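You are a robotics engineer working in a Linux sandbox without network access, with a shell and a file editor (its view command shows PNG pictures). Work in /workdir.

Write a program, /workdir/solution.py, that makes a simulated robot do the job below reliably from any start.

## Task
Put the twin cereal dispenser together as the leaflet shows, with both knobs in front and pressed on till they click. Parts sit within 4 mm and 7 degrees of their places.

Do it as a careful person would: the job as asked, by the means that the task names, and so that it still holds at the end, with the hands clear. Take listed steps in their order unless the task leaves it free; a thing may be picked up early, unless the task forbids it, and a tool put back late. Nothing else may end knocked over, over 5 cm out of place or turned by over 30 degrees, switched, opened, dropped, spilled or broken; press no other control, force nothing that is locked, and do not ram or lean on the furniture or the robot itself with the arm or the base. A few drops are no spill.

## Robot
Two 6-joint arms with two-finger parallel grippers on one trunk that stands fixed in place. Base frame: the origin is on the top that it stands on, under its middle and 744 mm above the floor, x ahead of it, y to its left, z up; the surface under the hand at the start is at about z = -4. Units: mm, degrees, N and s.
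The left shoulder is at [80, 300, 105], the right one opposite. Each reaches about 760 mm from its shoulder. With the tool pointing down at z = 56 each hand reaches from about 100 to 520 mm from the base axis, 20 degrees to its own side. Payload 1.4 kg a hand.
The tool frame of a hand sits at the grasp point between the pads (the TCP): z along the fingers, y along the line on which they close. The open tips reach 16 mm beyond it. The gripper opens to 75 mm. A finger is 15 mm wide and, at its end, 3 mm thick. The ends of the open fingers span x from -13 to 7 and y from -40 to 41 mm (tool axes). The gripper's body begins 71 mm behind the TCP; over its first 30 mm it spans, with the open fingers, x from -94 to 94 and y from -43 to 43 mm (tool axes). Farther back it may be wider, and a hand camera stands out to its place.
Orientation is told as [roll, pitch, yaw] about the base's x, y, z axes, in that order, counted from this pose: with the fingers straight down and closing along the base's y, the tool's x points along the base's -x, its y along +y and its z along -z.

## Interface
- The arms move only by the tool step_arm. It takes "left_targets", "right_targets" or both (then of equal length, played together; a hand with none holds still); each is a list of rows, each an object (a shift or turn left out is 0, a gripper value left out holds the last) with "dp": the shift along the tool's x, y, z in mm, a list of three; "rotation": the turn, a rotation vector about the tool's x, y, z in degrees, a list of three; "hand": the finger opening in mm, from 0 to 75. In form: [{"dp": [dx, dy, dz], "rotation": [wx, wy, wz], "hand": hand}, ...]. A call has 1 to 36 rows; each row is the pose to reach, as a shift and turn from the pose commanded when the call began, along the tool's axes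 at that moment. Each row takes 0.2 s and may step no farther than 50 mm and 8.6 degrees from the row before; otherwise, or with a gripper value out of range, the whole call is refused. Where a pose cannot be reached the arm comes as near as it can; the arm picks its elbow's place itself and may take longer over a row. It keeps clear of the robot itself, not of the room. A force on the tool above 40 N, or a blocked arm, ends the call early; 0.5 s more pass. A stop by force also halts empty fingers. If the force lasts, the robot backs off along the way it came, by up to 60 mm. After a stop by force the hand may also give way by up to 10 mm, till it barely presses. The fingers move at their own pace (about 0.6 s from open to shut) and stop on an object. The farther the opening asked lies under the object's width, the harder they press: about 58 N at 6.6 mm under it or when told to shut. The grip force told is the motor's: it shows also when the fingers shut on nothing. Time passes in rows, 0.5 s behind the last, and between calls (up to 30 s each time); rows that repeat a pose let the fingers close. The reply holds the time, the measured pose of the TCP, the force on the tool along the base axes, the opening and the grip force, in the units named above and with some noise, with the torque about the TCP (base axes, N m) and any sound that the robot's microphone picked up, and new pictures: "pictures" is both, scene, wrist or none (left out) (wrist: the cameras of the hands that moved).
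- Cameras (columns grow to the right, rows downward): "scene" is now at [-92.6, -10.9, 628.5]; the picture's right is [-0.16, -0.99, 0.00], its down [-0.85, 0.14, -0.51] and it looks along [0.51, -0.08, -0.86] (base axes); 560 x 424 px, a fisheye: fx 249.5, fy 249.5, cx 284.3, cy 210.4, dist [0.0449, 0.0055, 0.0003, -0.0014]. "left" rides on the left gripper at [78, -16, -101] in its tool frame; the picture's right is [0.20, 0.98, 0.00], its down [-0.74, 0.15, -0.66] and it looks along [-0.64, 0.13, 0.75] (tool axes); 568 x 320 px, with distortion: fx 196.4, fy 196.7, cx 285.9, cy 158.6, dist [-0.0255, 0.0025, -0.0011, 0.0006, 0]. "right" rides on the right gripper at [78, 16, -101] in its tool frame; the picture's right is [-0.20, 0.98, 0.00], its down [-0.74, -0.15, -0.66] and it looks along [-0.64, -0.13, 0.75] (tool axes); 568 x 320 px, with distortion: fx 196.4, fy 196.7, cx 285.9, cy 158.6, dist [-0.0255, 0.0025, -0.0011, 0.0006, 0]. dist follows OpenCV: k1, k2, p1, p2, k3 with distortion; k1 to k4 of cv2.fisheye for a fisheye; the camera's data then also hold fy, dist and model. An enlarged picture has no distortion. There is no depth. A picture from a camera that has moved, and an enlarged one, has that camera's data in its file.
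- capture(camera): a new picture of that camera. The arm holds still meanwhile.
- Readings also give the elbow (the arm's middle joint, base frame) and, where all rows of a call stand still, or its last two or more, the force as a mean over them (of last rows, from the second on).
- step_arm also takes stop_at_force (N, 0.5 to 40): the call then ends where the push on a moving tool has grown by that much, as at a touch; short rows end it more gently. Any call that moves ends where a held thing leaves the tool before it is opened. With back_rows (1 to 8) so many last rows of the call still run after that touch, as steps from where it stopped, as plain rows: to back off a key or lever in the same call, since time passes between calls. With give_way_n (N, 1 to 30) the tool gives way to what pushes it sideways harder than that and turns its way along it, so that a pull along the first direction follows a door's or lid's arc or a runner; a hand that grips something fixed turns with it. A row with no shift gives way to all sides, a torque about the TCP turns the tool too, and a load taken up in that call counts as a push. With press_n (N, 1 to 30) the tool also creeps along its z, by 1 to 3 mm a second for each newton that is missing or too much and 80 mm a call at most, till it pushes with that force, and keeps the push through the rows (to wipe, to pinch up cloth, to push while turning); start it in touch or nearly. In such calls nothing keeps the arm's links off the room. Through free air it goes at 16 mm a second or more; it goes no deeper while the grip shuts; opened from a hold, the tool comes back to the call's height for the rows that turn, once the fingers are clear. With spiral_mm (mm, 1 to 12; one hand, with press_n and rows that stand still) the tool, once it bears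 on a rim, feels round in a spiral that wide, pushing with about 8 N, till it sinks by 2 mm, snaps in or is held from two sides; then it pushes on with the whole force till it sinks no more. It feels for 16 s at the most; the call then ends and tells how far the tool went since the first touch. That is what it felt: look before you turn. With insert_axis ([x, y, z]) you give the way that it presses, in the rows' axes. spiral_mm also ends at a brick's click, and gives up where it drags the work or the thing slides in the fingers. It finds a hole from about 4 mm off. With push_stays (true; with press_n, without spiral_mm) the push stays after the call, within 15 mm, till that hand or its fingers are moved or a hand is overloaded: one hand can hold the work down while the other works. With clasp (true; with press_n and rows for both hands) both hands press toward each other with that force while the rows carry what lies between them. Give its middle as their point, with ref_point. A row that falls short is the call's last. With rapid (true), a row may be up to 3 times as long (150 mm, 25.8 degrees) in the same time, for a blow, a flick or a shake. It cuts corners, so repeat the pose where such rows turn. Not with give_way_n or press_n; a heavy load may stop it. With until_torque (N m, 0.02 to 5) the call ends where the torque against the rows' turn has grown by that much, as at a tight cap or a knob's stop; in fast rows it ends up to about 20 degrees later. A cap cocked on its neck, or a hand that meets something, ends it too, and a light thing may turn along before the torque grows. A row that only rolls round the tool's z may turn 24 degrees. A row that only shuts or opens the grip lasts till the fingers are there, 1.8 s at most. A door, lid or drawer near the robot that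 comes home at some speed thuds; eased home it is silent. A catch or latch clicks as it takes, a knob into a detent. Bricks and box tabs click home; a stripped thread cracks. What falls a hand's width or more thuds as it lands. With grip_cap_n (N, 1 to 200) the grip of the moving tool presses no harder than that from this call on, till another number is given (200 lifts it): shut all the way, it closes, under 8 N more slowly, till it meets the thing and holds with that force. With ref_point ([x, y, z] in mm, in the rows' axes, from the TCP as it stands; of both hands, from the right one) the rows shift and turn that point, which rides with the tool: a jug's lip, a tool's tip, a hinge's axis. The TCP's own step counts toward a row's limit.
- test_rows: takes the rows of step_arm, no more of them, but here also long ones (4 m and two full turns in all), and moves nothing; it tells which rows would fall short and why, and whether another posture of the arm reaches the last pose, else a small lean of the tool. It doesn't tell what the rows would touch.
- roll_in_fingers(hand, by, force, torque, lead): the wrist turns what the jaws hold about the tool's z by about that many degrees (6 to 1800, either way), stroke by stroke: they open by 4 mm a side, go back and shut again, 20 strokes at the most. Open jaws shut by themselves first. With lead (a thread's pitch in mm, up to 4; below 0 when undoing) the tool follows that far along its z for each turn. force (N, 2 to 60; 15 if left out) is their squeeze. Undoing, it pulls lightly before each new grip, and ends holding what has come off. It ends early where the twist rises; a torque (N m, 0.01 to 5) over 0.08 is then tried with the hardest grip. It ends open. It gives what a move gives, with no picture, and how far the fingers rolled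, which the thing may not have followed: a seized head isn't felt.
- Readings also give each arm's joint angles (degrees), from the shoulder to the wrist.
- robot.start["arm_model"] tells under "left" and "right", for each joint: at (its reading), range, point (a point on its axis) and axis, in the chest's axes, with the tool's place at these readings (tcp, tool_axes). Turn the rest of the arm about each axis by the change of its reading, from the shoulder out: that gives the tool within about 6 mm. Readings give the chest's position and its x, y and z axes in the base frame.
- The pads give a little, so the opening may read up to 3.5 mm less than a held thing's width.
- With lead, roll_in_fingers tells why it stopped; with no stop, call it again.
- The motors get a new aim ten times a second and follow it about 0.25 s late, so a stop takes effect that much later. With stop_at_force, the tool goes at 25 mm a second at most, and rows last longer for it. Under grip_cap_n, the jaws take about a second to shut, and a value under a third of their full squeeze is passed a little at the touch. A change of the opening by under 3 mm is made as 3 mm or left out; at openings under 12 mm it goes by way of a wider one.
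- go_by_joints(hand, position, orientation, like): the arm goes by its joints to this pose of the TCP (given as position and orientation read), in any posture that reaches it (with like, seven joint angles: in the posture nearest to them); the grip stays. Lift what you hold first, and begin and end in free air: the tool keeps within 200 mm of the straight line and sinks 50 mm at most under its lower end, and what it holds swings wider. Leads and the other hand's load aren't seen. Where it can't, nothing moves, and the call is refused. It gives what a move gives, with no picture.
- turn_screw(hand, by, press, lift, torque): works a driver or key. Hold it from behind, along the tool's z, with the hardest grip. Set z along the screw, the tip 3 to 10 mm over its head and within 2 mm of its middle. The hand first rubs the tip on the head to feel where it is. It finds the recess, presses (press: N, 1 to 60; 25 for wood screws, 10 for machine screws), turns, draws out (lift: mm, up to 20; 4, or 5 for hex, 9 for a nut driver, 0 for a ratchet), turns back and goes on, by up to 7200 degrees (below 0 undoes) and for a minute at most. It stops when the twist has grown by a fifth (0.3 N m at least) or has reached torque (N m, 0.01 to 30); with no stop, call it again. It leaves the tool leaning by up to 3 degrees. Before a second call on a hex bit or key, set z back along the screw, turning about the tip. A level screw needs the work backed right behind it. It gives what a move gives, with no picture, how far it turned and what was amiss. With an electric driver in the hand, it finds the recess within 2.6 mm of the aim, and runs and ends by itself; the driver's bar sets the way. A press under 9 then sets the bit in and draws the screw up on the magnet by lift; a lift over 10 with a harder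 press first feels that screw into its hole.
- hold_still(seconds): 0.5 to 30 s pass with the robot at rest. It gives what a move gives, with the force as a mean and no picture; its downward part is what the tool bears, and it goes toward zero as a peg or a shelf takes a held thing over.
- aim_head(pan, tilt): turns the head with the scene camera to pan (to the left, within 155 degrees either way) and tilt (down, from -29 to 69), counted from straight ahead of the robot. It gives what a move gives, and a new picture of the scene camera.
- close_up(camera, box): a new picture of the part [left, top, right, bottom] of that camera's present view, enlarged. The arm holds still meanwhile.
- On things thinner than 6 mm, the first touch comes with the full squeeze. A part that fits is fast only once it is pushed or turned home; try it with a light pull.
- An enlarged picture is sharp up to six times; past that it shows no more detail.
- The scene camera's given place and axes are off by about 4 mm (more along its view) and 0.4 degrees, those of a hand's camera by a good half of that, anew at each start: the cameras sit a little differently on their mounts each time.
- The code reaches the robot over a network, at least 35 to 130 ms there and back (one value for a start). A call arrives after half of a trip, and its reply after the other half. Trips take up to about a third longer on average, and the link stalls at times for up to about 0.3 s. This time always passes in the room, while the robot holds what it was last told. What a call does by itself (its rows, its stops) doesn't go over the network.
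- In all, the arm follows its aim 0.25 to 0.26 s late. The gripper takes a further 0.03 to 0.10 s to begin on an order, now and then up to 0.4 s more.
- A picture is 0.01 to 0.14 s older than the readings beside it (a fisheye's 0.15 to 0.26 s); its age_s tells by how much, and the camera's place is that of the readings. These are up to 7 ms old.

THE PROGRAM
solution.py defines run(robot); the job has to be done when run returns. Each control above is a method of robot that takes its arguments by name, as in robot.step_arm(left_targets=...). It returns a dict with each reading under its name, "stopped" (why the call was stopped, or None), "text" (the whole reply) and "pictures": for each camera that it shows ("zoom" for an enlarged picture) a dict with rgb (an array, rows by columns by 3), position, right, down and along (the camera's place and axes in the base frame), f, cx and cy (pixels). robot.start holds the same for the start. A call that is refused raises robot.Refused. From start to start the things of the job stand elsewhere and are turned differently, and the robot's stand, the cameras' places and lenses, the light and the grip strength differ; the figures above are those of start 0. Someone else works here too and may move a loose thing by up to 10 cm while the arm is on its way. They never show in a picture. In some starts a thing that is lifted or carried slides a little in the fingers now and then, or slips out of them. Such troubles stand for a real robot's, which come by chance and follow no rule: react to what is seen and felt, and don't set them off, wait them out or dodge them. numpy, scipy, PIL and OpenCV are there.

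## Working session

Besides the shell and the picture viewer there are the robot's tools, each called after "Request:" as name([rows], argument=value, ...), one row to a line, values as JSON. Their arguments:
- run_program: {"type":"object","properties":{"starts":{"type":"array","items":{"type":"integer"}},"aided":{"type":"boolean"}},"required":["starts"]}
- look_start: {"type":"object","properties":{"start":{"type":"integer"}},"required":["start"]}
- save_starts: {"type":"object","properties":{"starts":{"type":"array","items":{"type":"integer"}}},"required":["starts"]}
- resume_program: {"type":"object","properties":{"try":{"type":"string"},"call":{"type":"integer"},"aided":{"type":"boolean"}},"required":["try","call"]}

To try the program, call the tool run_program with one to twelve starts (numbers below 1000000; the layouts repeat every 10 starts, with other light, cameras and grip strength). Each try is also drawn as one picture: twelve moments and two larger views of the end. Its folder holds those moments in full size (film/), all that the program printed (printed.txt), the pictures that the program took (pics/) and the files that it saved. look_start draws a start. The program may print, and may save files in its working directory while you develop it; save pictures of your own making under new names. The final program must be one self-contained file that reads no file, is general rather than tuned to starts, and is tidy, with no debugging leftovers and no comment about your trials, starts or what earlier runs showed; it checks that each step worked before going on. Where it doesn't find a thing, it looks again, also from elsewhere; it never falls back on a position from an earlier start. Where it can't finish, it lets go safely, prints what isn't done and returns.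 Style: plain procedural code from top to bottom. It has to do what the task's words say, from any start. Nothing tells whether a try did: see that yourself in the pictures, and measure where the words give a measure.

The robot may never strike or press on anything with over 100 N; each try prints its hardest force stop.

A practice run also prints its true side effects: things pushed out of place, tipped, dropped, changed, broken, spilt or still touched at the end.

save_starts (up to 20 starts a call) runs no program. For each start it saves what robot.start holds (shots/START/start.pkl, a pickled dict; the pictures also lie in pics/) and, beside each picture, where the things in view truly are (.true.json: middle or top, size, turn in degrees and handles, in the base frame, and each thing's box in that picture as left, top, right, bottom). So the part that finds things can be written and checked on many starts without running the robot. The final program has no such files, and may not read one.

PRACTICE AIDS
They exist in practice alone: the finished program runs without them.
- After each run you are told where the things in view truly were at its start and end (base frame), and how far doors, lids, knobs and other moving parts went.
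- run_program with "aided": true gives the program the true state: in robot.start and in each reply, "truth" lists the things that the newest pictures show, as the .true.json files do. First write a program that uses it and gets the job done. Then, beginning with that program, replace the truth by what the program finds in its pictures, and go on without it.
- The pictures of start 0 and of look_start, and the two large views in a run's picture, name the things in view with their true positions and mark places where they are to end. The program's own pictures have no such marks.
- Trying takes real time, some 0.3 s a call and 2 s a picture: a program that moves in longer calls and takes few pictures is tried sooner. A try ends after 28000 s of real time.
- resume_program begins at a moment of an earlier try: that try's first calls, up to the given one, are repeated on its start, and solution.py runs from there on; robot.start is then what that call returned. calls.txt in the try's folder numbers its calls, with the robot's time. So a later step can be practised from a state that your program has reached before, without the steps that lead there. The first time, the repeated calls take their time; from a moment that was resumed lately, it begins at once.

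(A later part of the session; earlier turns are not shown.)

```bash
cd /workdir && cat src/g_find.py src/h_plan.py
```

```text
# ---------------------------------------------------------------- finding things

TABLE_X, TABLE_Y = (40, 660), (-500, 740)
FLAT_TOPPED = ('stand', 'lid')
RECOGNISED, CERTAIN = 0.35, 0.5


def table_grid(step):
    return box(np.arange(*TABLE_X, step), np.arange(*TABLE_Y, step), (0,))


def cells_of(view, points):
    """Row and column of the pixel that each point falls on, or of the nearest border pixel."""
    pixels = np.clip(project(view, points) + 0.5, 0, view['size'] - 1).astype(int)
    return pixels[..., 1], pixels[..., 0]


def uncovered(view, frames):
    """Mask of the picture without its border and without what the frames' shapes cover."""
    mask = np.zeros(view['size'][::-1], np.uint8)
    mask[2:-2, 2:-2] = 1
    for frame in frames:
        for body in frame['shape']['bodies']:
            corners = apply(where(frame), body)
            if apply(inv(where(view['camera'])), corners)[:, 2].min() > 20:
                cv2.fillConvexPoly(mask, cv2.convexHull(project(view, corners).astype(np.int32)), 0)
    return cv2.erode(mask, np.ones((5, 5))) > 0


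def has_colour_of(view, kind):
    """Mask of the pixels whose colour, compared with the table's, may be that of this kind."""
    spots = box(range(140, 500, 15), range(-380, 620, 15), (0,))
    table = np.median(view['smooth'][cells_of(view, spots[in_picture(view, project(view, spots))])], axis=0)
    red, green, blue = ((view['smooth'] + 4) / (table + 4)).transpose(2, 0, 1)
    if kind == 'table':
        return (red > 0.5) & (abs(green / red - 0.95) < 0.17) & (blue < 1.3 * red)
    if kind == 'wheel':
        return (green < 0.6 * red) & (red > 0.2)
    return green < 0.5 if kind in ('chute', 'lid') else green > 0.3


def edge_maps(view, reach):
    """For 16 directions: how much more of an edge there is near each pixel than in other directions."""
    gx, gy = view['slopes']
    maps = []
    for angle in np.arange(16) * np.pi / 16:
        c, s = np.cos(angle), np.sin(angle)
        power = np.clip(norm(gx * c + gy * s, axis=2) - 2.5 * norm(gx * s - gy * c, axis=2), 0, None)
        near = cv2.dilate(power ** 2 / (power ** 2 + 0.012 ** 2), np.ones((2 * reach + 1,) * 2))
        maps.append(cv2.GaussianBlur(near, (0, 0), 0.5 * reach))
    return np.array(maps) - np.mean(maps, axis=0)


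def period(kind, rest):
    """After how many degrees of turning on the table a part looks the same again."""
    return 360 / sum(np.allclose((rest @ turn)[2], rest[2], atol=0.01) for turn in SYMMETRIES[kind])


def on_table(T, shift, turn, rise=0):
    """The spread of a thing that slides and turns on the table, in its own axes."""
    return np.kron(np.eye(2), T[:3, :3].T) @ np.diag([shift, shift, rise, 0, 0, turn])


def inside(frames, points, depth=0):
    """Which points lie deeper than this in one of the frames' shapes."""
    return np.any([depth_in(frame['shape']['solids'], apply(inv(where(frame)), points)) > depth for frame in frames], axis=0)


def likely_spots(job, view, kind, rest):
    """Tries a kind's outline, in one way of resting, all over the table or the flat tops; gives scores and spots."""
    probe = make_frame(rest, None, SHAPES[kind])
    surface = apply(rest, probe['shape']['surface'])
    step = max(3.0, norm(surface[:, :2], axis=1).max() / 11)
    level, spots = round(surface[:, 2].min()), table_grid(step)
    free = uncovered(view, [frame for frame in everything(job) if not level or frame.get('kind') not in FLAT_TOPPED])
    coloured = free & has_colour_of(view, kind)
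    if level:
        spots = spots[inside([thing for thing in job['things'] if thing['kind'] in FLAT_TOPPED], spots + [0, 0, level - 4])]
    spots = spots[~inside(job['fixtures'], spots + [0, 0, 10])]
    spots = spots[in_picture(view, project(view, spots + surface.mean(0)))]
    if len(spots) < 20:
        return []
    maps = free * edge_maps(view, max(1, round(0.6 * step * view['f'] / norm(spots.mean(0) - where(view['camera'])[:3, 3]))))
    cells = cells_of(view, spots[:, None] + surface[::len(surface) // 40])
    shown = np.maximum(free[cells].mean(1), 0.6)
    spots = spots[(coloured[cells].mean(1) > 0.35 * shown) & (maps.max(0)[cells].mean(1) > 0.18 * shown)]
    if not level:
        beside = cells_of(view, spots[:, None] + ring(11 * step + 14, 8, 16))
        spots = spots[(free & has_colour_of(view, 'table'))[beside].sum(1) > (0.6 if kind == 'knob' else 0.3) * free[beside].sum(1)]
    patch = np.unique(spots // (20 * step), axis=0, return_inverse=True)[1].ravel()
    results = []
    for group in (spots[patch == k] for k in np.unique(patch)):
        for heading in np.arange(0, period(kind, rest), 15 if kind == 'knob' else 7.5):
            probe['T'] = pose(group.mean(0), [0, 0, heading]) @ rest
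            points, _, normals, _ = visible_edges(view, probe)
            if len(points) >= 30:
                few = np.linspace(0, len(points) - 1, 100).astype(int)
                bins = np.round(bearing(normals[few].T) * 16 / 180).astype(int) % 16
                scores = maps[(bins, *cells_of(view, points[few] + (group - group.mean(0))[:, None]))].mean(1)
                results.append((scores.max(), pose(group[scores.argmax()], [0, 0, heading])))
    return sorted(results, key=lambda result: -result[0])


def likeness(job, view, thing):
    """The share of a thing's edges that the view shows, averaged so that all sides of it have to show.

    Knobs and hoppers get an allowance: being shiny or clear, they have many faint edges.
    """
    points, pixels, normals, outline = visible_edges(view, thing, everything(job))
    in_stand = thing['kind'] != 'stand' and inside([job['stand']], apply(where(thing), thing['shape']['surface']), 4).any()
    if len(points) < 4 or in_stand:
        return 0.0
    unit = precision(view, points)
    places, strength = edges_nearby(view, pixels, normals, max(5, int(4 * unit.mean())))
    match = (strength * np.exp(-0.5 * (places / unit / 1.2) ** 2)).max(1)
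    weights = np.where(outline, 1.0, 0.6) * np.clip(ring(1, 0, 12)[:, :2] @ normals.T, 0, None) ** 4
    if_hidden, allowance = {'knob': (0.12, 0.08), 'hopper': (0.22, 0.06)}.get(thing['kind'], (0.28, 0))
    sides = (weights @ match + 2.5 * if_hidden) / (weights.sum(1) + 2.5)
    return np.exp(np.log(sides + 0.05).mean()) - 0.05 + allowance


def best_fit(job, view, thing, poses, *spread):
    """Leaves the thing where a fit from one of the poses looks most like it; gives that likeness."""
    results = []
    for T in poses:
        thing['T'] = T
        fit([view], [thing], [(thing, on_table(T, *spread))], everything(job), 150 if thing['kind'] == 'stand' else 40)
        results.append((likeness(job, view, thing), thing['T']))
    share, thing['T'] = max(results, key=lambda result: result[0])
    return share


def is_apart(thing, others, distance):
    return all(norm(middle(other) - middle(thing)) > distance for other in others)


def search(job, views, name, kind, count, rests, levels=(0,)):
    """Up to so many things of a kind that the views show, each checked in an enlarged picture."""
    reach = np.ptp(SHAPES[kind]['corners'], axis=0)[:2].max()
    candidates, checked, found = [], [], []
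    for view, rest, level in itertools.product(views, rests, levels):
        tried, raised = [], pose([0, 0, level]) @ rest
        for score, spot in likely_spots(job, view, kind, raised):
            if len(tried) < (2 if level else 5) and all(norm(spot[:3, 3] - other[:3, 3]) > min(reach / 3, 28) for other in tried):
                tried.append(spot)
                thing = make_thing(kind, spot @ raised)
                share = best_fit(job, view, thing, [thing['T']], 2 + reach / 50, 4)
                thing['doubt'] = 0.06 * sum(norm(middle(thing) - point) < 15 for point in job['doubtful'])
                candidates.append((score + share - thing['doubt'], thing, thing['T'] @ inv(rest)))
    for _, thing, spot in sorted(candidates, key=lambda candidate: -candidate[0]):
        certain = [other for other in checked if other['share'] - other['doubt'] > CERTAIN]
        if len(certain) < count and len(checked) < 8 and is_apart(thing, job['things'] + certain, reach / 2 + 15) and is_apart(thing, checked, 6):
            thing['view'] = take_view(job, name, extent(thing, 12))
            poses = [spot @ pose(turn=[0, 0, heading]) @ rest for rest in rests
                     for heading in np.arange(0, period(kind, rest), 30 if kind == 'knob' else 90)]
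            thing['share'] = best_fit(job, thing['view'], thing, poses, *((7, 2, 8) if kind == 'stand' else (4, 6)))
            checked.append(thing)
    for thing in sorted(checked, key=lambda thing: thing['doubt'] - thing['share']):
        if thing['share'] - thing['doubt'] / 2 > RECOGNISED and is_apart(thing, found, reach / 2 + 15):
            found.append(thing)
    return found[:count]


def survey(job):
    """Enlarged pictures of the table's right, middle and left from the head."""
    return [take_view(job, 'scene', box((110, 560), (y - 210, y + 210), (0, 100))) for y in (-240, 110, 470)]


def clearest_line(job, views, T, offsets, span):
    """Of the lines along a pose's y at these offsets along its x: the best edge's strength and offset."""
    points = apply(T, box(offsets, np.linspace(*span, 60), (0,))).reshape(len(offsets), 60, 3)
    strength = 0
    for view in views:
        pixels = project(view, points)
        run = np.gradient(pixels, axis=1)
        run /= norm(run, axis=2, keepdims=True) + 1e-9
        gx, gy = (sample(slope, pixels) for slope in view['slopes'])
        across = norm(gx * run[..., 1:] - gy * run[..., :1], axis=2)
        power = np.clip(across - 3 * norm(gx * run[..., :1] + gy * run[..., 1:], axis=2), 0, None)
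        ahead = (points - view['position']) @ view['along'] > 0.5 * norm(points - view['position'], axis=2)
        strength = strength + (ahead * view['free'][cells_of(view, points)] * power ** 2 / (power ** 2 + 0.03 ** 2)).sum(1)
    return strength.max(), offsets[strength.argmax()]


def table_outline(job, views):
    """The table's heading as a pose, and in its axes the near, right and left edge."""
    views = [dict(view, free=uncovered(view, everything(job))) for view in views]
    (_, near), heading = max((clearest_line(job, views, pose(turn=[0, 0, heading]), np.arange(-250, 0, 2), (-450, 600)), heading)
                             for heading in np.arange(-30, 30, 0.4))
    right, left = (clearest_line(job, views, pose(turn=[0, 0, heading + 90]), sign * np.arange(420, 1100, 2), (-near - 500, -near))[1]
                   for sign in (-1, 1))
    return pose(turn=[0, 0, heading]), near, right, left

# ---------------------------------------------------------------- planning

FAR = 40.0
STAND_OFF = 45.0
LIFT = 30.0
JOINT_MARGIN = 6.0
SEATS = {'chute': ('stand', [(x, y, 95) for x, y in HOLES]), 'wheel': ('chute', [(0, 0, 45.25)]),
         'knob': ('wheel', [(-47, 0, 0)]), 'hopper': ('chute', [(0, 0, 54)]), 'lid': ('hopper', [(0, 0, 143)])}
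SEAT_DEPTH = {'chute': 18.5, 'wheel': 37.0, 'knob': 16.5, 'hopper': 8.0, 'lid': 7.0}
# Ways to hold a part: its width, the point that the fingers aim at, how far their tips pass
# that point along x and z, the tool's headings, and its least and greatest lean.
GRIPS = {'chute': [(58, (0, 0, 42), (8, 0, 6), (0, 90), (-180, 179))]
         + [(3.3, (-14, y, 56), (0, 0, 8), (0, 90), (-10, 11)) for y in (-27.4, 27.4)],
         'wheel': [(25, (0, 0, 18.5), (11, 0, 11), (0, 180), (-15, 58))],
         'knob': [(38.4, (0, 0, 0), (3, 0, 7), (0, 180), (-180, 179)), (24, (0, 0, 0), (5, 0, 5), (90, 270), (-30, 29)),
                  (44.0, (1, 0, 0), (3, 0, 7), (150, 210, 330, 390), (-40, 41))],
         'hopper': [(3.5, (0, y, 144), (14, 0, 14), (0,), (-15, 64)) for y in (-53.5, 53.5)]
         + [(64.8, (0, 0, 4), (-12, 0, 4), (0,), (-232.5, -89))],
         'lid': [(25.6, (0, 0, 27), (7, 0, 7), (0, -30, 30), (-15, 58))]}
USUAL_LEAN = {'chute': 25, 'wheel': 25, 'knob': 45, 'hopper': 45, 'lid': 45}


def transformed(poses, points):
    return points @ poses[..., :3, :3].swapaxes(-1, -2) + poses[..., None, :3, 3]


def distance_to(shape, poses, points):
    """Least distance, up to FAR, of each set of points from a shape at one pose or at one pose each."""
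    local = transformed(np.linalg.inv(poses), points)
    near = ((local > shape['corners'].min(0) - FAR) & (local < shape['corners'].max(0) + FAR)).all(-1)
    distance = np.full(near.shape, FAR)
    distance[near] = -depth_in(shape['solids'], local[near])
    return distance.min(-1)


def clearance(job, arm, postures, gap, spared=None):
    """For each posture, how near the arm, its hand and its load come to anything else."""
    links = link_poses(arm['side'], np.atleast_2d(postures))
    parts = [arm['hand']['shape']['surface']]
    parts += [finger['shape']['surface'] + [0, sign * gap / 2, 0] for finger, sign in zip(arm['fingers'], (1, -1))]
    if arm['load'] is not None and arm['load'] is not spared:
        parts.append(apply(arm['load']['T'], arm['load']['shape']['surface']))
    hand = transformed(links[:, 6], np.vstack(parts))
    points = np.concatenate([hand] + [transformed(links[:, k], arm['links'][k]['shape']['surface']) for k in (2, 3)], 1)
    distances = [points[..., 2].min(1)] + [distance_to(arm['links'][k]['shape'], links[:, k], hand) - 8 for k in (0, 1)]
    low, high = points.min(1) - FAR, points.max(1) + FAR
    for frame in job['things'] + job['fixtures'] + limbs(job['arms'][OTHER[arm['side']]]):
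        corners = extent(frame, 0)
        near = ((corners.max(0) > low) & (corners.min(0) < high)).all(1)
        if near.any() and frame is not spared and frame is not arm['load']:
            distances[0][near] = np.minimum(distances[0][near], distance_to(frame['shape'], where(frame), points[near]))
    return np.min(distances, axis=0)


def steps(start, goal, size):
    return np.linspace(start, goal, 2 + int(norm(goal - start) / size))[1:]


def find_route(job, arm, goal):
    """Postures that lead to the goal and, but for the very ends, keep as clear of things as can be; or None."""
    ends = np.array([arm['posture'], goal])
    at_ends, least_room = clearance(job, arm, ends, arm['gap']), min(0, joint_room(ends).min() - 1)

    def is_free(a, b, margin):
        postures = steps(a, b, margin / 6)
        needed = np.minimum(margin, (at_ends - 3 + margin / 30 * norm(postures[:, None] - ends, axis=2)).min(1))
        return joint_room(postures).min() > least_room and all(
            (clearance(job, arm, postures[k::3], arm['gap']) > needed[k::3]).all() for k in range(min(3, len(postures))))

    trees = [[[end]] for end in ends]
    for margin, attempt in itertools.product((25, 18, 12, 8), range(300)):
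        if attempt == 0 and is_free(*ends, margin):
            return [goal]
        grown, other = trees[attempt % 2], trees[1 - attempt % 2]
        branch = grown[job['dice'].integers(len(grown))]
        via = job['dice'].uniform(0, 0.8) * (ends.mean(0) - branch[-1]) + job['dice'].normal([0, -15, -8, 0, 0, 0], 16)
        via = branch[-1] + job['dice'].uniform(0.1, 1) * via
        if joint_room(via) > JOINT_MARGIN and abs(via[4]) < 70 and is_free(branch[-1], via, margin):
            grown.append(branch + [via])
            for partner in sorted(other, key=lambda path: len(path) + norm(path[-1] - via) / 20)[:3]:
                if is_free(via, partner[-1], margin):
                    route = (grown[-1] + partner[::-1])[::-1 if attempt % 2 else 1]
                    for k in range(len(route) - 2, 0, -1):
                        if is_free(route[k - 1], route[k + 1], margin):
                            del route[k]
                    return route[1:]
    return None


def is_assembled(job, thing):
    return any(frame is job['stand'] for frame in lineage(thing))


def free_seats(job, kind):
    """Seats that wait for a part of this kind, as frames on the part that takes it."""
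    holder_kind, spots = SEATS[kind]
    seats = [make_frame(pose(spot, [-rotvec(holder['T'])[0] if kind == 'knob' else 0, 0, 0]), holder) for holder in job['things'] for spot in spots
             if holder['kind'] == holder_kind and is_assembled(job, holder)]
    fitted = [where(thing)[:3, 3] for thing in job['things'] if thing['kind'] == kind and is_assembled(job, thing)]
    return [seat for seat in seats if all(norm(where(seat)[:3, 3] - spot) > 40 for spot in fitted)]


def off_seat(kind, seat, distance):
    """The part's pose so far before its seat: in front of it for a knob, else above."""
    return where(seat) @ pose([-distance, 0, 0] if kind == 'knob' else [0, 0, distance])


def grasps(kind):
    """Tool poses on a part in its own axes, each with its width and with how unusual it is."""
    for width, aim, beyond, headings, leans in GRIPS[kind]:
        for heading, lean in itertools.product(headings, np.arange(*leans, 2.5)):
            way = rot([0, -lean, 0]) @ [0, 0, -1]
            tool = tool_pose(aim + beyond * way / abs(way).max(), 0, lean) @ pose([0, 0, -15])
            oddness = abs(lean - USUAL_LEAN[kind]) + max(0, heading - 30) + abs(width - GRIPS[kind][0][0])
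            yield pose(turn=[0, 0, heading]) @ tool, width, oddness


GRASPS = {kind: [np.array(column) for column in zip(*grasps(kind))] for kind in GRIPS}


def backed_off(tools, distance, upwards=1.5):
    """Tool poses drawn back, upwards and along the fingers."""
    way = np.array([0, 0, upwards]) - tools[..., :3, 2]
    result = tools.copy()
    result[..., :3, 3] += distance * way / norm(way, axis=-1, keepdims=True)
    return result


def ways_to_hold(job, arm, kind, seat):
    """For each grasp of a part at a seat or on a spot: the postures there and next to it, and a merit."""
    tools, _, oddness = GRASPS[kind]
    at = where(seat) @ tools
    before = off_seat(kind, seat, SEAT_DEPTH[kind] + 20) @ tools if seat['parent'] else pose([0, 0, LIFT]) @ at
    postures = joints_for(arm['side'], np.stack([at, backed_off(at, STAND_OFF, 0.2 if seat['parent'] else 1.5), before], axis=1))
    room = np.minimum(joint_room(motor_angles(arm, postures, 1)) + [2, 6, 6], 78 - abs(postures[..., 4])).min(1)
    lowest = transformed(at, np.vstack([limb['shape']['corners'] for limb in limbs(arm)[4:]]))[..., 2].min(1)
    merit = np.minimum(room, 14) - 0.01 * abs(postures[:, 0, 4:]).sum(1) - (0.15 if seat['parent'] else 0.01) * oddness
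    merit += seat.get('worth', 0)
    for posture in job['tried']:
        merit -= 4 * (norm(postures[:, 0] - posture, axis=1) < 12)
    usable = (room > JOINT_MARGIN - 1) & (lowest > 3.5) & (oddness < (45 if seat['parent'] else np.inf))
    return {'arm': arm, 'seat': seat, 'postures': postures, 'merit': np.where(usable, merit, -np.inf), 'free': {}, 'refusals': {}}


def free_room(job, thing, end, k):
    """How much room the open hand has with grasp k at one end of a part's way."""
    if k not in end['free']:
        gap = min(75, GRASPS[thing['kind']][1][k] + 16)
        end['free'][k] = clearance(job, end['arm'], end['postures'][k], gap, thing).min() + (6 if end['seat']['parent'] else 0)
    return end['free'][k]


def refusals_at(job, end, k):
    if k not in end['refusals']:
        end['refusals'][k] = refusals(job, end['arm'], end['postures'][k])
    return end['refusals'][k]


def plan_transfer(job, thing, origin, ends):
    """The arm, grasp and end that leave most room at both ends of a part's way, or None."""
    kind, best = thing['kind'], None
    starts = [ways_to_hold(job, arm, kind, make_frame(origin @ turn)) for arm in job['arms'].values() for turn in SYMMETRIES[kind]]
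    pairs = [(start, end) for start in starts for end in ends if start['arm'] is end['arm']]
    merits = np.array([start['merit'] + end['merit'] - 14 for start, end in pairs])
    for pair, k in np.argwhere(np.isfinite(merits))[np.argsort(-merits[np.isfinite(merits)])]:
        (start, end), merit = pairs[pair], merits[pair, k]
        if best and merit <= best['merit'] + 0.5:
            break
        if any(free_room(job, thing, one, k) < 3.5 for one in (start, end)):
            continue
        merit -= max(0, (7 if kind in ROUND else 14) - min(start['free'][k], end['free'][k]))
        for one in (start, end):
            if merit > (best['merit'] if best else -np.inf):
                merit -= 1.5 * refusals_at(job, one, k) if refusals_at(job, one, k) < 10 else np.inf
        if merit > (best['merit'] if best else -np.inf):
            best = {'merit': merit, 'thing': thing, 'arm': end['arm'], 'grasp': k,
                    'origin': start['seat']['T'], 'postures': start['postures'][k], 'seat': end['seat']}
    return best


def ends_at(job, kind, seat):
    return [ways_to_hold(job, arm, kind, seat) for arm in job['arms'].values()]


def free_spots(job, thing):
    """Random poses in which a part can rest on the table, well away from everything else."""
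    rests = RESTS[thing['kind']]
    others = [frame for frame in job['things'] + job['fixtures'] if frame is not thing]
    for x, y, heading in job['dice'].uniform((140, -380, -180), (500, 500, 180), (4000, 3)):
        T = pose([x, y, 0], [0, 0, heading]) @ rests[job['dice'].integers(len(rests) + 1) % len(rests)]
        surface = apply(T, thing['shape']['surface'])
        if all(distance_to(other['shape'], where(other), surface) > 38 for other in others):
            yield make_frame(T)


def plan_next_move(job, thing, seat):
    """Takes a part straight to its seat if that goes well, else to a spot from which fewer moves lead there."""
    ends, spots = ends_at(job, thing['kind'], seat), free_spots(job, thing)
    for good_enough in (5, -3, -11, -20, -40, -60):
        plan = plan_transfer(job, thing, thing['T'], ends)
        if plan and plan['merit'] > good_enough:
            break
        for spot, onward in [(spot, plan_transfer(job, thing, spot['T'], ends)) for spot in itertools.islice(spots, 90)]:
            if onward:
                ends += ends_at(job, thing['kind'], dict(spot, worth=onward['merit'] - 18))
    return plan


def spot_for_load(job, arm):
    """A free spot on which the hand can put its load down, at best so that it can go on from there to a seat."""
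    thing, options = arm['load'], []
    seated = ends_at(job, thing['kind'], free_seats(job, thing['kind'])[0])
    for spot in free_spots(job, thing):
        end, k = ways_to_hold(job, arm, thing['kind'], spot), thing['grasp']
        if np.isfinite(end['merit'][k]) and free_room(job, thing, end, k) > 3.5 and not refusals_at(job, end, k):
            onward = plan_transfer(job, thing, spot['T'], seated)
            options.append((end['merit'][k] + (onward['merit'] if onward else -20), spot['T']))
        if len(options) > 15:
            break
    if not options:
        raise Setback(f"there is no room to put the {thing['kind']} down")
    return max(options, key=lambda option: option[0])[1]
```

```bash
cd /workdir && cat src/i_move.py
```

```text
# ---------------------------------------------------------------- moving

FRICTION = np.array([0.28, 0.7, 0.75, 0.58, 0.38, 0.3])
STIFFNESS = np.array([80.0, 80, 80, 10, 10, 10])
LEEWAY = ((0, 0, 0), (-3, 3, 0), (-3, -3, 0), (-9, 0, 0), (0, 9, 0), (0, -9, 0), (0, 0, 9), (0, 0, -9))


def rows_for(arm, commands):
    changes = [offset(forward(arm['side'], arm['command']), T) for T in forward(arm['side'], commands)]
    return [{'dp': change[:3].tolist(), 'rotation': change[3:].tolist()} for change in changes]


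def short_rows(reply):
    """Numbers of the rows that, as a reply tells, fall short."""
    listed = re.search(r'row ([\d, ]+) \(row', reply['text'])
    return [int(number) for number in listed[1].split(',')] if listed else []


def refusals(job, arm, postures):
    """How many poses at and next to these the robot would not take, as it keeps well clear of its body."""
    tools = forward(arm['side'], motor_angles(arm, postures) + arm['sag'])
    if transformed(tools, arm['hand']['shape']['corners'])[..., 0].min() > 165:
        return 0
    goals = joints_for(arm['side'], np.array([pose(shift) @ T for T in tools for shift in LEEWAY]))
    commands = np.vstack([np.linspace(arm['command'], goals[0], 9)[1:], goals])
    try:
        reply = call(job, 'test_rows', **{arm['side'] + '_targets': rows_for(arm, commands)})
    except job['robot'].Refused:
        return len(goals)
    return sum(row > 8 for row in short_rows(reply))


def play(job, arm, commands, gap=None):
    """Sends the motors through these angles."""
    side, commands = arm['side'], np.clip(commands, *LIMITS.T)
    commands = np.vstack([steps(a, b, 3.2) for a, b in zip([arm['command'], *commands], commands)])
    for chunk in np.array_split(commands, 1 + len(commands) // 32):
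        rows = rows_for(arm, chunk)
        if gap is not None:
            rows[0]['hand'] = float(min(gap, 75))
        reply = call(job, 'step_arm', **{side + '_targets': rows})
        if reply['stopped'] or len(rows) in short_rows(reply):
            arm.update(command=arm['angles'], adrift=True)
            raise Setback(f"the {side} arm stopped: {reply['stopped'] or 'out of reach'}")
        arm['command'] = chunk[-1]


def follow(job, arm, postures, gap=None):
    """Moves through postures, leading each joint by its friction and its sag."""
    angles = motor_angles(arm, np.array(postures))
    commands, way = [], np.zeros(6)
    for before, after in zip([arm['angles'], *angles], angles):
        way = np.where(abs(after - before) > 1e-6, np.sign(after - before), way)
        commands.append(after + arm['sag'] + way * FRICTION)
    play(job, arm, commands, gap)


def anchor(job, arm):
    """Makes the commanded pose known again, which it is not at the start and after a stop."""
    T = forward(arm['side'], arm['command'])
    orientation = Rotation.from_matrix(T[:3, :3] @ DOWN).as_euler('xyz', degrees=True)
    call(job, 'go_by_joints', hand=arm['side'], position=T[:3, 3].tolist(), orientation=orientation.tolist())
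    arm['adrift'] = False


def travel(job, arm, goal, gap=None):
    route = find_route(job, arm, goal)
    if route is None:
        raise Setback(f"there is no free way for the {arm['side']} arm")
    follow(job, arm, np.vstack([steps(a, b, 3) for a, b in zip([arm['posture'], *route], route)]), gap)
    if arm['adrift']:
        anchor(job, arm)
    arm['sag'] += 0.7 * np.clip(goal - arm['posture'], -3, 3)


def park(job, arm):
    """Takes an arm up and out of the head's view of the table."""
    goal = joints_for(arm['side'], tool_pose([280, BASE[arm['side']][1], 440], 0, 82))
    if norm(goal - arm['posture']) > 8:
        travel(job, arm, goal)


def park_both(job):
    for arm in sorted(job['arms'].values(), key=lambda arm: job['dice'].random()):
        park(job, arm)


def straight(arm, start, goal, size):
    """Postures along a straight way of the tool, both ends included, as far as it is within reach."""
    change = offset(start, goal)
    count = 1 + int(max(norm(change[:3]) / size, norm(change[3:]) / 2))
    postures = joints_for(arm['side'], np.array([moved(start, change * k / count) for k in range(count + 1)]))
    postures = postures[joint_room(motor_angles(arm, postures, 1)) > -2]
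    if len(postures) < 2:
        raise Setback(f"the {arm['side']} arm does not reach far enough")
    return postures


def glide(job, arm, start, goal, tolerance):
    """Runs up to the goal, each joint always the same way, till the readings say that it is there."""
    postures = straight(arm, start, goal, 3.5)
    way = postures[-1] - postures[0]
    run_up = np.copysign(np.maximum(abs(way), 0.5), way + 0.05)
    postures -= np.linspace(1, 0, len(postures))[:, None] * (run_up - way)
    point = np.zeros(3) if arm['load'] is None else arm['load']['T'][:3, 3]
    for attempt in range(8):
        follow(job, arm, [postures[0], *postures])
        arm['sag'] += (0.5 if attempt else 0.9) * np.clip(postures[-1] - arm['posture'], -1.5, 1.5)
        if norm(apply(goal, point) - apply(arm['hand']['T'], point)) < tolerance * (1 + attempt / 8):
            return


def go_on(job, arm, shift, size=2.0):
    """Shifts the tool from where it is, keeping the lead that the motors have now."""
    angles = motor_angles(arm, straight(arm, arm['hand']['T'], pose(shift) @ arm['hand']['T'], size))
    play(job, arm, angles[1:] + arm['command'] - angles[0])


def lead_for_force(arm, point, force):
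    """How far the motors have to be led so that this point of the tool pushes with this force."""
    links = link_poses(arm['side'], arm['posture'])
    return np.degrees(np.cross(joint_axes(links), point - links[:6, :3, 3]) @ force / 1000 / STIFFNESS)


def move_to(job, arm, goal, size=5.0):
    follow(job, arm, straight(arm, arm['hand']['T'], goal, size)[1:])


def set_gap(job, arm, gap):
    play(job, arm, [arm['command']] * 2, gap)


def watch(job, arm, target, distances, rises):
    """Takes a hand's camera where it sees the target, so far off and so steeply, and otherwise than the others do."""
    side, best = arm['side'], (-np.inf, None)
    mount = job['cameras'][side]['camera']['T'][:3, 3]
    eyes = np.array([where(job['cameras'][name]['camera'])[:3, 3] for name in ('scene', OTHER[side])])
    others, cloud = job['things'] + limbs(job['arms'][OTHER[side]]), box(*[(-25, 0, 25)] * 3)
    for _ in range(120):
        aside, distance, rise = job['dice'].uniform(*np.transpose([(-45, 45), distances, rises]))
        heading = bearing(target - BASE[side]) + aside
        sight = (rot([0, 0, heading]) @ rot([0, rise, 0]))[:, 0]
        eye = target - distance * sight
        posture = joints_for(side, tool_pose(eye, heading + 0.4 * mount[1], 64 - rise) @ pose(-mount))
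        if joint_room(posture) > 10 and abs(posture[4]) < 60 and abs(posture[0] - heading) < 80 and clearance(job, arm, posture, 75)[0] > 30:
            own = [make_frame(T, None, limb['shape']) for limb, T in zip(limbs(arm), link_poses(side, posture)[[0, 1, 2, 3, 6, 6]])]
            covered = np.any([hidden(frame, target - 70 * sight + cloud, eye, 0) for frame in others], axis=0).mean()
            in_the_way = np.any([hidden(frame, target + 2 * cloud, eyes[0], 10) for frame in own], axis=0).mean()
            crosswise = norm(np.cross(sight, target - eyes), axis=1) / norm(target - eyes, axis=1)
            merit = 0.5 * crosswise.sum() - covered - in_the_way - distance / 1000 - abs(posture[4]) / 600
            best = max(best, (merit, posture), key=lambda option: option[0])
    if best[1] is None or find_route(job, arm, best[1]) is None:
        return False
    travel(job, arm, best[1], 75)
    return True
```

```bash
cd /workdir && cat src/j_job.py
```

```text
# ---------------------------------------------------------------- the job

HELD = {'chute': [2, 0.7, 3.5, 0.7, 2.5, 0.7], 'wheel': [2, 0.7, 3.5, 3, 2.5, 0.7], 'knob': [2, 0.7, 3.5, 3, 1.5, 0.4],
        'hopper': [3, 2, 3.5, 1.5, 2, 0.7], 'lid': [2, 0.7, 3.5, 0.7, 2.5, 2]}
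NUDGES = ((0.0, 0), (0.0, 0), (-1.6, 0), (1.6, 0), (0, 1.5), (0, -1.5), (-3.2, 0), (3.2, 0))
SEATED = {'stand': [1, 1, 0, 0, 0, 0.5], 'chute': [0.8, 0.8, 0.4, 0.5, 0.5, 1.2], 'wheel': [1.2, 0.5, 0.4, 10, 0.7, 0.7],
          'knob': [2, 0.4, 0.4, 10, 1, 1], 'hopper': [1, 1, 1, 1, 1, 1.5], 'lid': [1.5, 1.5, 1.5, 1.5, 1.5, 1.5]}


def loose_parts(job, kind=None):
    return [thing for thing in job['things'] if not is_assembled(job, thing) and kind in (None, thing['kind'])]


def missing(job, kind):
    return 2 - sum(thing['kind'] == kind for thing in job['things'])


def forget(job, thing):
    job['things'] = [other for other in job['things'] if other is not thing]


def distrust(job, thing):
    """Has a thing sought anew, with a bias against the place where it seemed to be."""
    thing['distrusted'] = True
    job['doubtful'].append(middle(thing))


def seek_stand(job):
    """Finds the stand; gives how far above the table it seems to be."""
    found = search(dict(job, things=loose_parts(job)), survey(job), 'scene', 'stand', 1, RESTS['stand'])
    if not found:
        raise Setback('the stand is not to be seen')
    job['stand'].update(found[0], T=pose([0, 0, -found[0]['T'][2, 3]]) @ found[0]['T'])
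    return found[0]['T'][2, 3]


def seek_parts(job, name, views, tumbled=True):
    for kind in ('chute', 'wheel', 'hopper', 'lid', 'knob'):
        if missing(job, kind):
            job['things'] += search(job, views, name, kind, missing(job, kind), RESTS[kind][:None if tumbled else 1],
                                    (0, *SHELVES) if kind in job['dropped'] else (0,))


def aim_head(job, pan, tilt):
    picture = call(job, 'aim_head', pan=pan, tilt=tilt)['pictures']['scene']
    job['cameras']['scene'] = make_view(picture, make_frame(pose([0, 0, 8]) @ told_pose(picture)))
    return take_view(job, 'scene')


def fence_in(job):
    """Keeps the arms off the walls at the table's ends, and off what stands at its back."""
    T, near, right, left = table_outline(job, [aim_head(job, pan, 45) for pan in (-90, 90)])
    note('table', bearing(T[:, 0]), near, right, left)
    for xs, ys in (((near + 670, 1500), (-1500, 1500)), ((-1500, 1500), (-1500, right + 10)), ((-1500, 1500), (left - 10, 1500))):
        job['fixtures'].append(make_frame(T, None, make_shape([box(xs, ys, (0, 1200))], 300)))


def find_everything(job, pan):
    """Finds the stand and the parts from the head, and levels the head's camera on them."""
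    head, job['things'] = aim_head(job, pan, 55)['camera'], []
    head['T'] = pose([0, 0, -seek_stand(job)]) @ head['T']
    job['things'].append(job['stand'])
    seek_parts(job, 'scene', survey(job), False)
    free = [(head, [0, 0, 3, 0.4, 0.4, 0.4])] + [(thing, [4, 4, 0, 0, 0, 2]) for thing in job['things']]
    for _ in range(4):
        fit([thing['view'] for thing in job['things']], job['things'], free, everything(job), 0)
    seek_parts(job, 'scene', survey(job), False)


def is_still_there(job, thing):
    """Looks at a thing from the head, unless most of it is hidden from there."""
    wide = job['cameras']['scene']
    if len(visible_edges(wide, thing, everything(job))[0]) <= 0.35 * len(visible_edges(wide, thing)[0]):
        return True
    return best_fit(job, take_view(job, 'scene', extent(thing, 12)), thing, [thing['T']], 3, 5) > RECOGNISED


def check_stand(job):
    if not is_still_there(job, job['stand']):
        park_both(job)
        seek_stand(job)


def take_stock(job, kind):
    """Checks that all is where it was, and seeks what is not: a part of this kind also with the hands' cameras."""
    park_both(job)
    for thing in loose_parts(job):
        if thing.get('distrusted') or not is_still_there(job, thing):
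            forget(job, thing)
    check_stand(job)
    if len(job['things']) <= 2 * len(SEATS):
        seek_parts(job, 'scene', survey(job))
    for y, x in itertools.product((-330, -90, 150, 390, 600), (480, 260)):
        arm = job['arms']['left' if y > 0 else 'right']
        if not loose_parts(job, kind) and watch(job, arm, np.array([x, y, 0]), (280, 400), (50, 80)):
            seek_parts(job, arm['side'], [take_view(job, arm['side'])])
            park(job, arm)


def calibrate(job, arm):
    """Learns where the hand's camera sits and how far the arm is from its readings."""
    side, stand = arm['side'], job['stand']
    camera = job['cameras'][side]['camera']
    for rise in (47, 22):
        if not any(watch(job, arm, apply(stand['T'], [-40, 0, 60]), (350 - 7 * slack, 350 + 7 * slack), (rise - slack, rise + slack))
                   for slack in (7, 16, 26)):
            raise Setback(f'the {side} hand cannot look at the stand')
        view = take_view(job, side, apply(arm['hand']['T'], box((-20, 8), (-55, 55), (-25, 20))))
        fit([view], arm['fingers'], [(camera, [2.5, 2.5, 3.5, 0.15, 0.15, 0.15])], arm['fingers'], 120)
        view = take_view(job, side)
        if not sum(measure(job, [view], [(stand, np.zeros(6))], tries, 0.38) for tries in (300, 400)):
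            raise Setback('the stand is not where it was')


def get_ready(job):
    """Raises the hands, finds the things and tunes both arms to what the head sees."""
    fence_in(job)
    for arm in job['arms'].values():
        move_to(job, arm, tool_pose(arm['hand']['T'][:3, 3] + [0, 0, 110], 0, 30), 15)
    for pan in (10, 0, 20, 5):
        try:
            park_both(job)
            find_everything(job, pan)
            vs_truth(job)
            for arm in job['arms'].values():
                calibrate(job, arm)
                park(job, arm)
            return
        except Setback as setback:
            note('SETBACK', setback)
            print(f'Looking again: {setback}.')
    raise Setback('the stand could not be made out')


def look_at_part(job, arm, thing, from_afar):
    views = [take_view(job, arm['side'], extent(thing, 14))]
    if from_afar and 'dist' not in views[0]:
        views.append(take_view(job, arm['side']))
    if not measure(job, views, [(thing, on_table(thing['T'], 3, 5))], enough=0.24 if from_afar else SEEN):
        raise Setback(f"a {thing['kind']} is not where it was")


def has_hold_of(arm, thing):
    return max(thing['width'] - 5, 1.2) < arm['gap'] < thing['width'] + 3


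def grip(job, arm, thing, grasp):
    """Takes the open fingers round the part, looking on the way, and shuts them."""
    for start, end in ((STAND_OFF, 25), (25, 0), (12, 0), (12, 0)):
        look_at_part(job, arm, thing, start == STAND_OFF)
        tool = where(thing) @ grasp
        if norm(offset(tool, arm['hand']['T'])[:3]) < 2:
            break
        glide(job, arm, backed_off(tool, start), backed_off(tool, end), 3 if end else 1.3)
    set_gap(job, arm, 0)
    if not has_hold_of(arm, thing):
        raise Setback(f"the fingers did not get hold of the {thing['kind']}")
    arm['load'] = thing
    thing.update(parent=arm['hand'], T=inv(moved(grasp, offset(tool, arm['hand']['T']) * [1, 0, 1, 0, 1, 0])))


def look_at_load(job, arm):
    thing = arm['load']
    view = take_view(job, arm['side'], extent(thing, 10))
    if not any(measure(job, [view], [(thing, doubt * np.array(HELD[thing['kind']]))]) for doubt in (1, 2.5)):
        raise Setback(f"the {thing['kind']} is not to be seen in the hand")


def draw_back(job, arm, distance):
    """Lifts the held part, or draws it to the front if it is a knob up at its shaft."""
    T = where(arm['load'])
    way = -T[:3, 0] if arm['load']['kind'] == 'knob' and T[2, 3] > SHELVES[1] + 21 else np.eye(3)[2]
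    move_to(job, arm, pose(distance * way) @ arm['hand']['T'])


def pick(job, plan):
    arm, thing = plan['arm'], plan['thing']
    grasp, width, _ = (column[plan['grasp']] for column in GRASPS[thing['kind']])
    thing.update(T=plan['origin'], grasp=plan['grasp'], width=width)
    travel(job, arm, plan['postures'][1], width + 17)
    try:
        grip(job, arm, thing, grasp)
    except Setback:
        distrust(job, thing)
        set_gap(job, arm, width + 17)
        move_to(job, arm, backed_off(arm['hand']['T'], 30))
        raise
    draw_back(job, arm, LIFT)
    look_at_load(job, arm)


def cameras_on(job, arm, seat):
    """Brings a free hand's camera to bear on a seat, if it can; gives the cameras that look at it."""
    watching = any(watch(job, arm, where(seat)[:3, 3], (240, far), (0, 35)) for far in (360, 480))
    note('watching', watching, arm['posture'].round())
    return ['scene', arm['side']] if watching else ['scene']


def views_of_seat(job, thing, seat, cameras):
    mouth = apply(off_seat(thing['kind'], seat, SEAT_DEPTH[thing['kind']]), box(*[(-55, 55)] * 3))
    return [take_view(job, name, np.vstack([mouth, extent(thing, 6)])) for name in cameras]


def holders_of(seat):
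    return [(holder, SEATED[holder['kind']]) for holder in lineage(seat['parent'])]


def look_at_seat(job, thing, seat, cameras):
    """Measures a held part and what it is to sit on; gives how it lies to its seat, whose roll follows a round part."""
    views, spread = views_of_seat(job, thing, seat, cameras), np.array(HELD[thing['kind']])
    if not any(measure(job, views, [(thing, doubt * spread)] + holders_of(seat)) for doubt in (1, 2.5)):
        raise Setback(f"the {thing['kind']} is not to be seen at its seat")
    if not any(likeness(job, view, holder) > RECOGNISED for holder in lineage(seat['parent']) for view in views):
        raise Setback('the dispenser is not where it was')
    if thing['kind'] in ROUND:
        seat['T'] = seat['T'] @ pose(turn=[offset(where(seat), where(thing))[3], 0, 0])
    return offset(where(seat), where(thing))


def check_seat(job, thing, seat, cameras):
    """Takes a part that was let go as seated, unless the pictures show it askew or not at all."""
    kind, views, fits = thing['kind'], views_of_seat(job, thing, seat, cameras), []
    thing.update(T=seat['T'], parent=seat['parent'])
    measure(job, views, holders_of(seat)[::-1] + [(thing, SEATED[kind])])
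    for change in [np.zeros(6), *job['dice'].normal([0, 0, 4, 0, 0, 0], 4.5, (5, 6))]:
        thing['T'] = moved(seat['T'], change)
        for spread in ([4] * 6, [2] * 6) if fits else (SEATED[kind],):
            found, _ = fit(views, [thing], [(thing, spread)], everything(job), 60)
        fits.append((found[0] - (0.06 if fits else 0), offset(seat['T'], thing['T'])))
    share, miss = max(fits, key=lambda result: result[0])
    note('seated', kind, miss, fits[0][0], max(f[0] for f in fits[1:]))
    in_place = share > SEEN and norm(miss[:3]) < 4 and norm(miss[4 if kind in ROUND else 3:]) < 3.5
    if not ('snap' in job['heard'] if kind == 'knob' else in_place):
        thing.update(T=moved(where(seat), miss), parent=None)
        raise Setback(f'the {kind} does not sit in its place')
    thing['T'] = moved(seat['T'], miss * ([1, 0, 0, 1, 0, 0] if kind in ROUND else [1, 1, 0, 0, 0, 1]))


def line_up(job, arm, thing, seat, aside, cameras):
    """Brings the held part just before its seat, and so far aside, till the pictures show it there."""
    kind = thing['kind']
    for distance in SEAT_DEPTH[kind] + np.array([11, 4, 4, 4, 4]):
        start, goal = (off_seat(kind, seat, d) @ pose(aside) @ inv(thing['T']) for d in (distance + 9, distance))
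        glide(job, arm, start, goal, 0.5 if distance < SEAT_DEPTH[kind] + 5 else 2)
        look_at_seat(job, thing, seat, cameras)
        miss = offset(off_seat(kind, seat, SEAT_DEPTH[kind] + 4) @ pose(aside), where(thing))
        note('line_up', kind, miss)
        if norm(np.delete(miss[:3], 0 if kind == 'knob' else 2)) < 0.7 and norm(miss[:3]) < 2 and norm(miss[3:]) < 1.2:
            return


def let_go(job, arm, holder):
    thing, arm['load'] = arm['load'], None
    attach(thing, holder)
    play(job, arm, [arm['angles'] + arm['sag']])
    set_gap(job, arm, thing['width'] + 12)
    move_to(job, arm, backed_off(arm['hand']['T'], STAND_OFF, 0.2 if holder else 1.5))


def press_on(job, arm, knob):
    """Pushes the knob ever harder, and downwards too so that the stand stays put; tells whether it clicked."""
    rest, start = arm['angles'] + arm['sag'], where(knob)[:3, 3]
    for force in range(6, 35, 2):
        if 'snap' in job['heard'] or norm(where(knob)[:3, 3] - start) > 15 or norm(arm['force']) > 35:
            break
        push = job['stand']['T'][:3, :3] @ [force, 0, -min(0.9 * force, 18)]
        play(job, arm, [rest + lead_for_force(arm, start, push)] * 3)
        note('press', force, where(knob)[:3, 3] - start, arm['force'])
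    play(job, arm, steps(arm['command'], rest, 1))
    return 'snap' in job['heard']


def insert(job, arm, thing, seat, cameras):
    """Lines the part up and puts it in; where it does not go in, tries again a little aside."""
    kind = thing['kind']
    axis = 0 if kind == 'knob' else 2
    for nudge in NUDGES:
        line_up(job, arm, thing, seat, np.insert(nudge, axis, 0) + [0, 0, 0.6], cameras)
        checkpoint(job, 'lined')
        job['heard'] = ''
        go_on(job, arm, (where(seat) - off_seat(kind, seat, SEAT_DEPTH[kind] + 9))[:3, 3])
        note('down', kind, offset(where(seat), where(thing)), arm['force'])
        short = abs(look_at_seat(job, thing, seat, cameras)[axis])
        note('short', short)
        if press_on(job, arm, thing) if kind == 'knob' and short < 11 else short < 3.8:
            return
        draw_back(job, arm, SEAT_DEPTH[kind] + 15 - short)
    raise Setback(f'the {kind} does not go in')


def place(job, plan):
    arm, thing, seat = plan['arm'], plan['thing'], plan['seat']
    kind = thing['kind']
    travel(job, arm, joints_for(arm['side'], off_seat(kind, seat, SEAT_DEPTH[kind] + 22) @ inv(thing['T'])))
    cameras = [arm['side']] + cameras_on(job, job['arms'][OTHER[arm['side']]], seat)
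    look_at_seat(job, thing, seat, cameras)
    insert(job, arm, thing, seat, cameras)
    let_go(job, arm, seat['parent'])
    check_seat(job, thing, seat, cameras)


def put_down(job, arm, spot):
    thing = arm['load']
    travel(job, arm, joints_for(arm['side'], pose([0, 0, LIFT]) @ spot @ inv(thing['T'])))
    measure(job, [take_view(job, arm['side'])], [(thing, HELD[thing['kind']])])
    glide(job, arm, *(pose([0, 0, height]) @ spot @ inv(thing['T']) for height in (25, 10)), 2)
    go_on(job, arm, [0, 0, -15])
    let_go(job, arm, None)
    thing['T'] = spot


def install(job, kind):
    """Takes one more part of this kind a step nearer to its seat."""
    take_stock(job, kind)
    if not loose_parts(job, kind):
        raise Setback(f'no loose {kind} is to be seen')
    seat = free_seats(job, kind)[0]
    side = apply(inv(job['stand']['T']), where(seat)[:3, 3])[1]
    thing = max(loose_parts(job, kind), key=lambda thing: side * thing['T'][1, 3])
    plan = plan_next_move(job, thing, seat)
    if plan is None:
        distrust(job, thing)
        raise Setback(f'a {kind} lies so that no hand can take it')
    note('plan', kind, plan['arm']['side'], plan['merit'], np.degrees(np.arccos(-GRASPS[kind][0][plan['grasp']][2, 2])), thing['T'][:2, 3].round(), where(plan['seat'])[:3, 3].round())
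    job['tried'].append(plan['postures'][0])
    pick(job, plan)
    if plan['seat']['parent']:
        place(job, plan)
    else:
        put_down(job, plan['arm'], plan['seat']['T'])


def free_hand(job, arm):
    """Puts down what the hand still holds; if that has slipped out, draws the hand away from it."""
    thing = arm['load']
    if thing is None:
        return
    if has_hold_of(arm, thing):
        if clearance(job, arm, arm['posture'], arm['gap'])[0] < 3:
            draw_back(job, arm, SEAT_DEPTH[thing['kind']] + 10)
        check_stand(job)
        put_down(job, arm, spot_for_load(job, arm))
        forget(job, thing)
        return
    arm['load'], away = None, backed_off(arm['hand']['T'], 30)
    attach(thing, None)
    job['dropped'].append(thing['kind'])
    seats = [seat for seat in free_seats(job, thing['kind']) if norm(offset(where(seat), thing['T'])[:2]) < 25]
    if not seats:
        forget(job, thing)
    if clearance(job, arm, joints_for(arm['side'], away), 12, thing)[0] > 10:
        set_gap(job, arm, arm['gap'] + 12)
        move_to(job, arm, away)
    for seat in seats:
        park_both(job)
        check_seat(job, thing, seat, cameras_on(job, arm, seat))


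def assemble(job, kind):
    """Seats both parts of a kind, beginning anew after a setback."""
    job['tried'] = []
    for _ in range(12):
        try:
            for arm in job['arms'].values():
                free_hand(job, arm)
            checkpoint(job, kind)
            install(job, kind)
        except (Setback, job['robot'].Refused) as setback:
            note('SETBACK', setback)
            print(f'Trying again: {setback}.')
            call(job, 'hold_still', seconds=2)
        if not free_seats(job, kind):
            return
    raise Setback(f'a {kind} could not be seated')


def run(robot):
    job = make_job(robot)
    to_do = list(SEATS)
    try:
        get_ready(job)
        while to_do:
            assemble(job, to_do[0])
            to_do.pop(0)
    except (Setback, robot.Refused) as trouble:
        note('SETBACK final', trouble)
        print(f"Not done: the {'s, '.join(to_do)}s, as {trouble}.")
    for step, arm in itertools.product((free_hand, park), job['arms'].values()):
        try:
            step(job, arm)
        except (Setback, robot.Refused) as trouble:
            print(f"The {arm['side']} hand is not clear: {trouble}.")
```

```bash
cd /workdir && cat tools/dv.py | head -80; cat tools/n.sh; cat tools/mk.sh; cat dev/m0.py; ls; ls -d tries/* 2>/dev/null | tail -10
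```

```text
import pickle,sys,glob,json,time
sys.path.insert(0,'/workdir/tools')
from mont import mont
from PIL import Image
for f in sorted(glob.glob('/workdir/src/*.py')): exec(compile(open(f).read(),f,'exec'))
np.set_printoptions(precision=2,suppress=True,linewidth=200,floatmode='fixed',sign=' ')
def rundir(n): return glob.glob("/workdir/runs/"+("%03d_start%d"%n if isinstance(n,tuple) else f"{int(n):03d}_*"))[0]
def load(n): return pickle.load(open(rundir(n)+'/log.pkl','rb'))
def picfile(f):
    c=json.load(open(f[:-4]+'.json'));c['rgb']=np.array(Image.open(f).convert('RGB'));return c
def draw(view,frames,blockers=(),s=1.0,gamma=.8,crop=None):
    im=cv2.resize(np.asarray(view['rgb']),None,fx=s,fy=s,interpolation=cv2.INTER_CUBIC)
    im=(255*(im/255)**gamma).astype(np.uint8)
    allp=[]
    for fr in frames:
        P,px,n,o=visible_edges(view,fr,blockers)
        for p,oo in zip(px,o):
            q=(p+.5)*s-.5;allp.append(q)
            cv2.circle(im,(int(round(q[0]*16)),int(round(q[1]*16))),14,(0,255,255) if oo else (255,0,255),-1,cv2.LINE_AA,4)
    if crop and allp:
        c=((np.min(allp,0)+np.max(allp,0))/2).astype(int);x0=max(0,c[0]-crop[0]//2);y0=max(0,c[1]-crop[1]//2)
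        im=im[y0:y0+crop[1],x0:x0+crop[0]]
    return im
def read(r,h): return pose(r[h+'_position'],Rotation.from_euler('xyz',r[h+'_orientation'],degrees=True).as_matrix()@DOWN)
def plot(series,W=500,H=330,lines=True):
    im=np.full((H,W,3),255,np.uint8);A=np.vstack([np.c_[x,y] for x,y in series]);lo,hi=A.min(0),A.max(0)+1e-6
    cols=[(255,0,0),(0,150,0),(0,0,255),(200,120,0),(150,0,150),(0,150,150)]
    for k,(x,y) in enumerate(series):
        P=((np.c_[x,y]-lo)/(hi-lo)*[W-20,40-H]+[10,H-20]).astype(np.int32)
        if lines: cv2.polylines(im,[P],False,cols[k%6],1,cv2.LINE_AA)
        for p in P: cv2.circle(im,tuple(int(v) for v in p),2,cols[k%6],-1)
    cv2.putText(im,f'x {lo[0]:.1f}..{hi[0]:.1f} y {lo[1]:.1f}..{hi[1]:.1f}',(20,H-4),0,.45,(0,0,0))
    return im
import types,re
_w=open('/workdir/dev/wrap.py').read();exec(_w[_w.index('def snap'):_w.index('def checkpoint')])
def mkjob(L): return make_job(types.SimpleNamespace(start=L['start']))
def unpack(job,f,when='after'):
    restore(job,f[when])
    return [make_view(dict(v,rgb=cv2.imdecode(v['jpg'],1)),job['cameras'][v['cam']]['camera']) for v in f['views']]
def showfits(run,ns,out='v/a.png',cols=2,s=1.4,when='after',gamma=.6,raw=False):
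    L=load(run);job=mkjob(L);ims=[]
    for n in ns:
        f=[f for f in L['fits'] if f['n']==n][-1]
        for v in unpack(job,f,when): ims.append(draw(v,[] if raw else job['things'],everything(job),s=s*(.8 if v['size'][1]>400 else 1),gamma=gamma))
    mont(ims,out,cols)
#!/bin/bash
cut -c1-170 /workdir/runs/$1*/notes.txt | sed 's/  */ /g;s/\[ /[/g' | grep -v "${2:-zzzz}"
#!/bin/bash
# mk.sh main.py [rundir call]
cd /workdir; cat src/*.py > /tmp/sol.py
grep -q '^def run(' /tmp/sol.py && echo "final_run=run" >> /tmp/sol.py
cat dev/wrap.py >> /tmp/sol.py
if [ -n "$2" ]; then python3 -c "
import pickle,base64
L=pickle.load(open('runs/$2/log.pkl','rb'))
print('STATE,CAMS=pickle.loads(base64.b64decode(%r))'%base64.b64encode(pickle.dumps((L['ck'][$3],{n:dict(p,rgb=None,size=p['rgb'].shape[:2]) for n,p in L['start']['pictures'].items()}))))" >> /tmp/sol.py; fi
cat $1 >> /tmp/sol.py; python3 -c "exec(open('/tmp/sol.py').read())" && cp /tmp/sol.py solution.py
def dev_run(robot): final_run(robot)
dev
pics
runs
shots
solution.py
src
start0
tools
v
```

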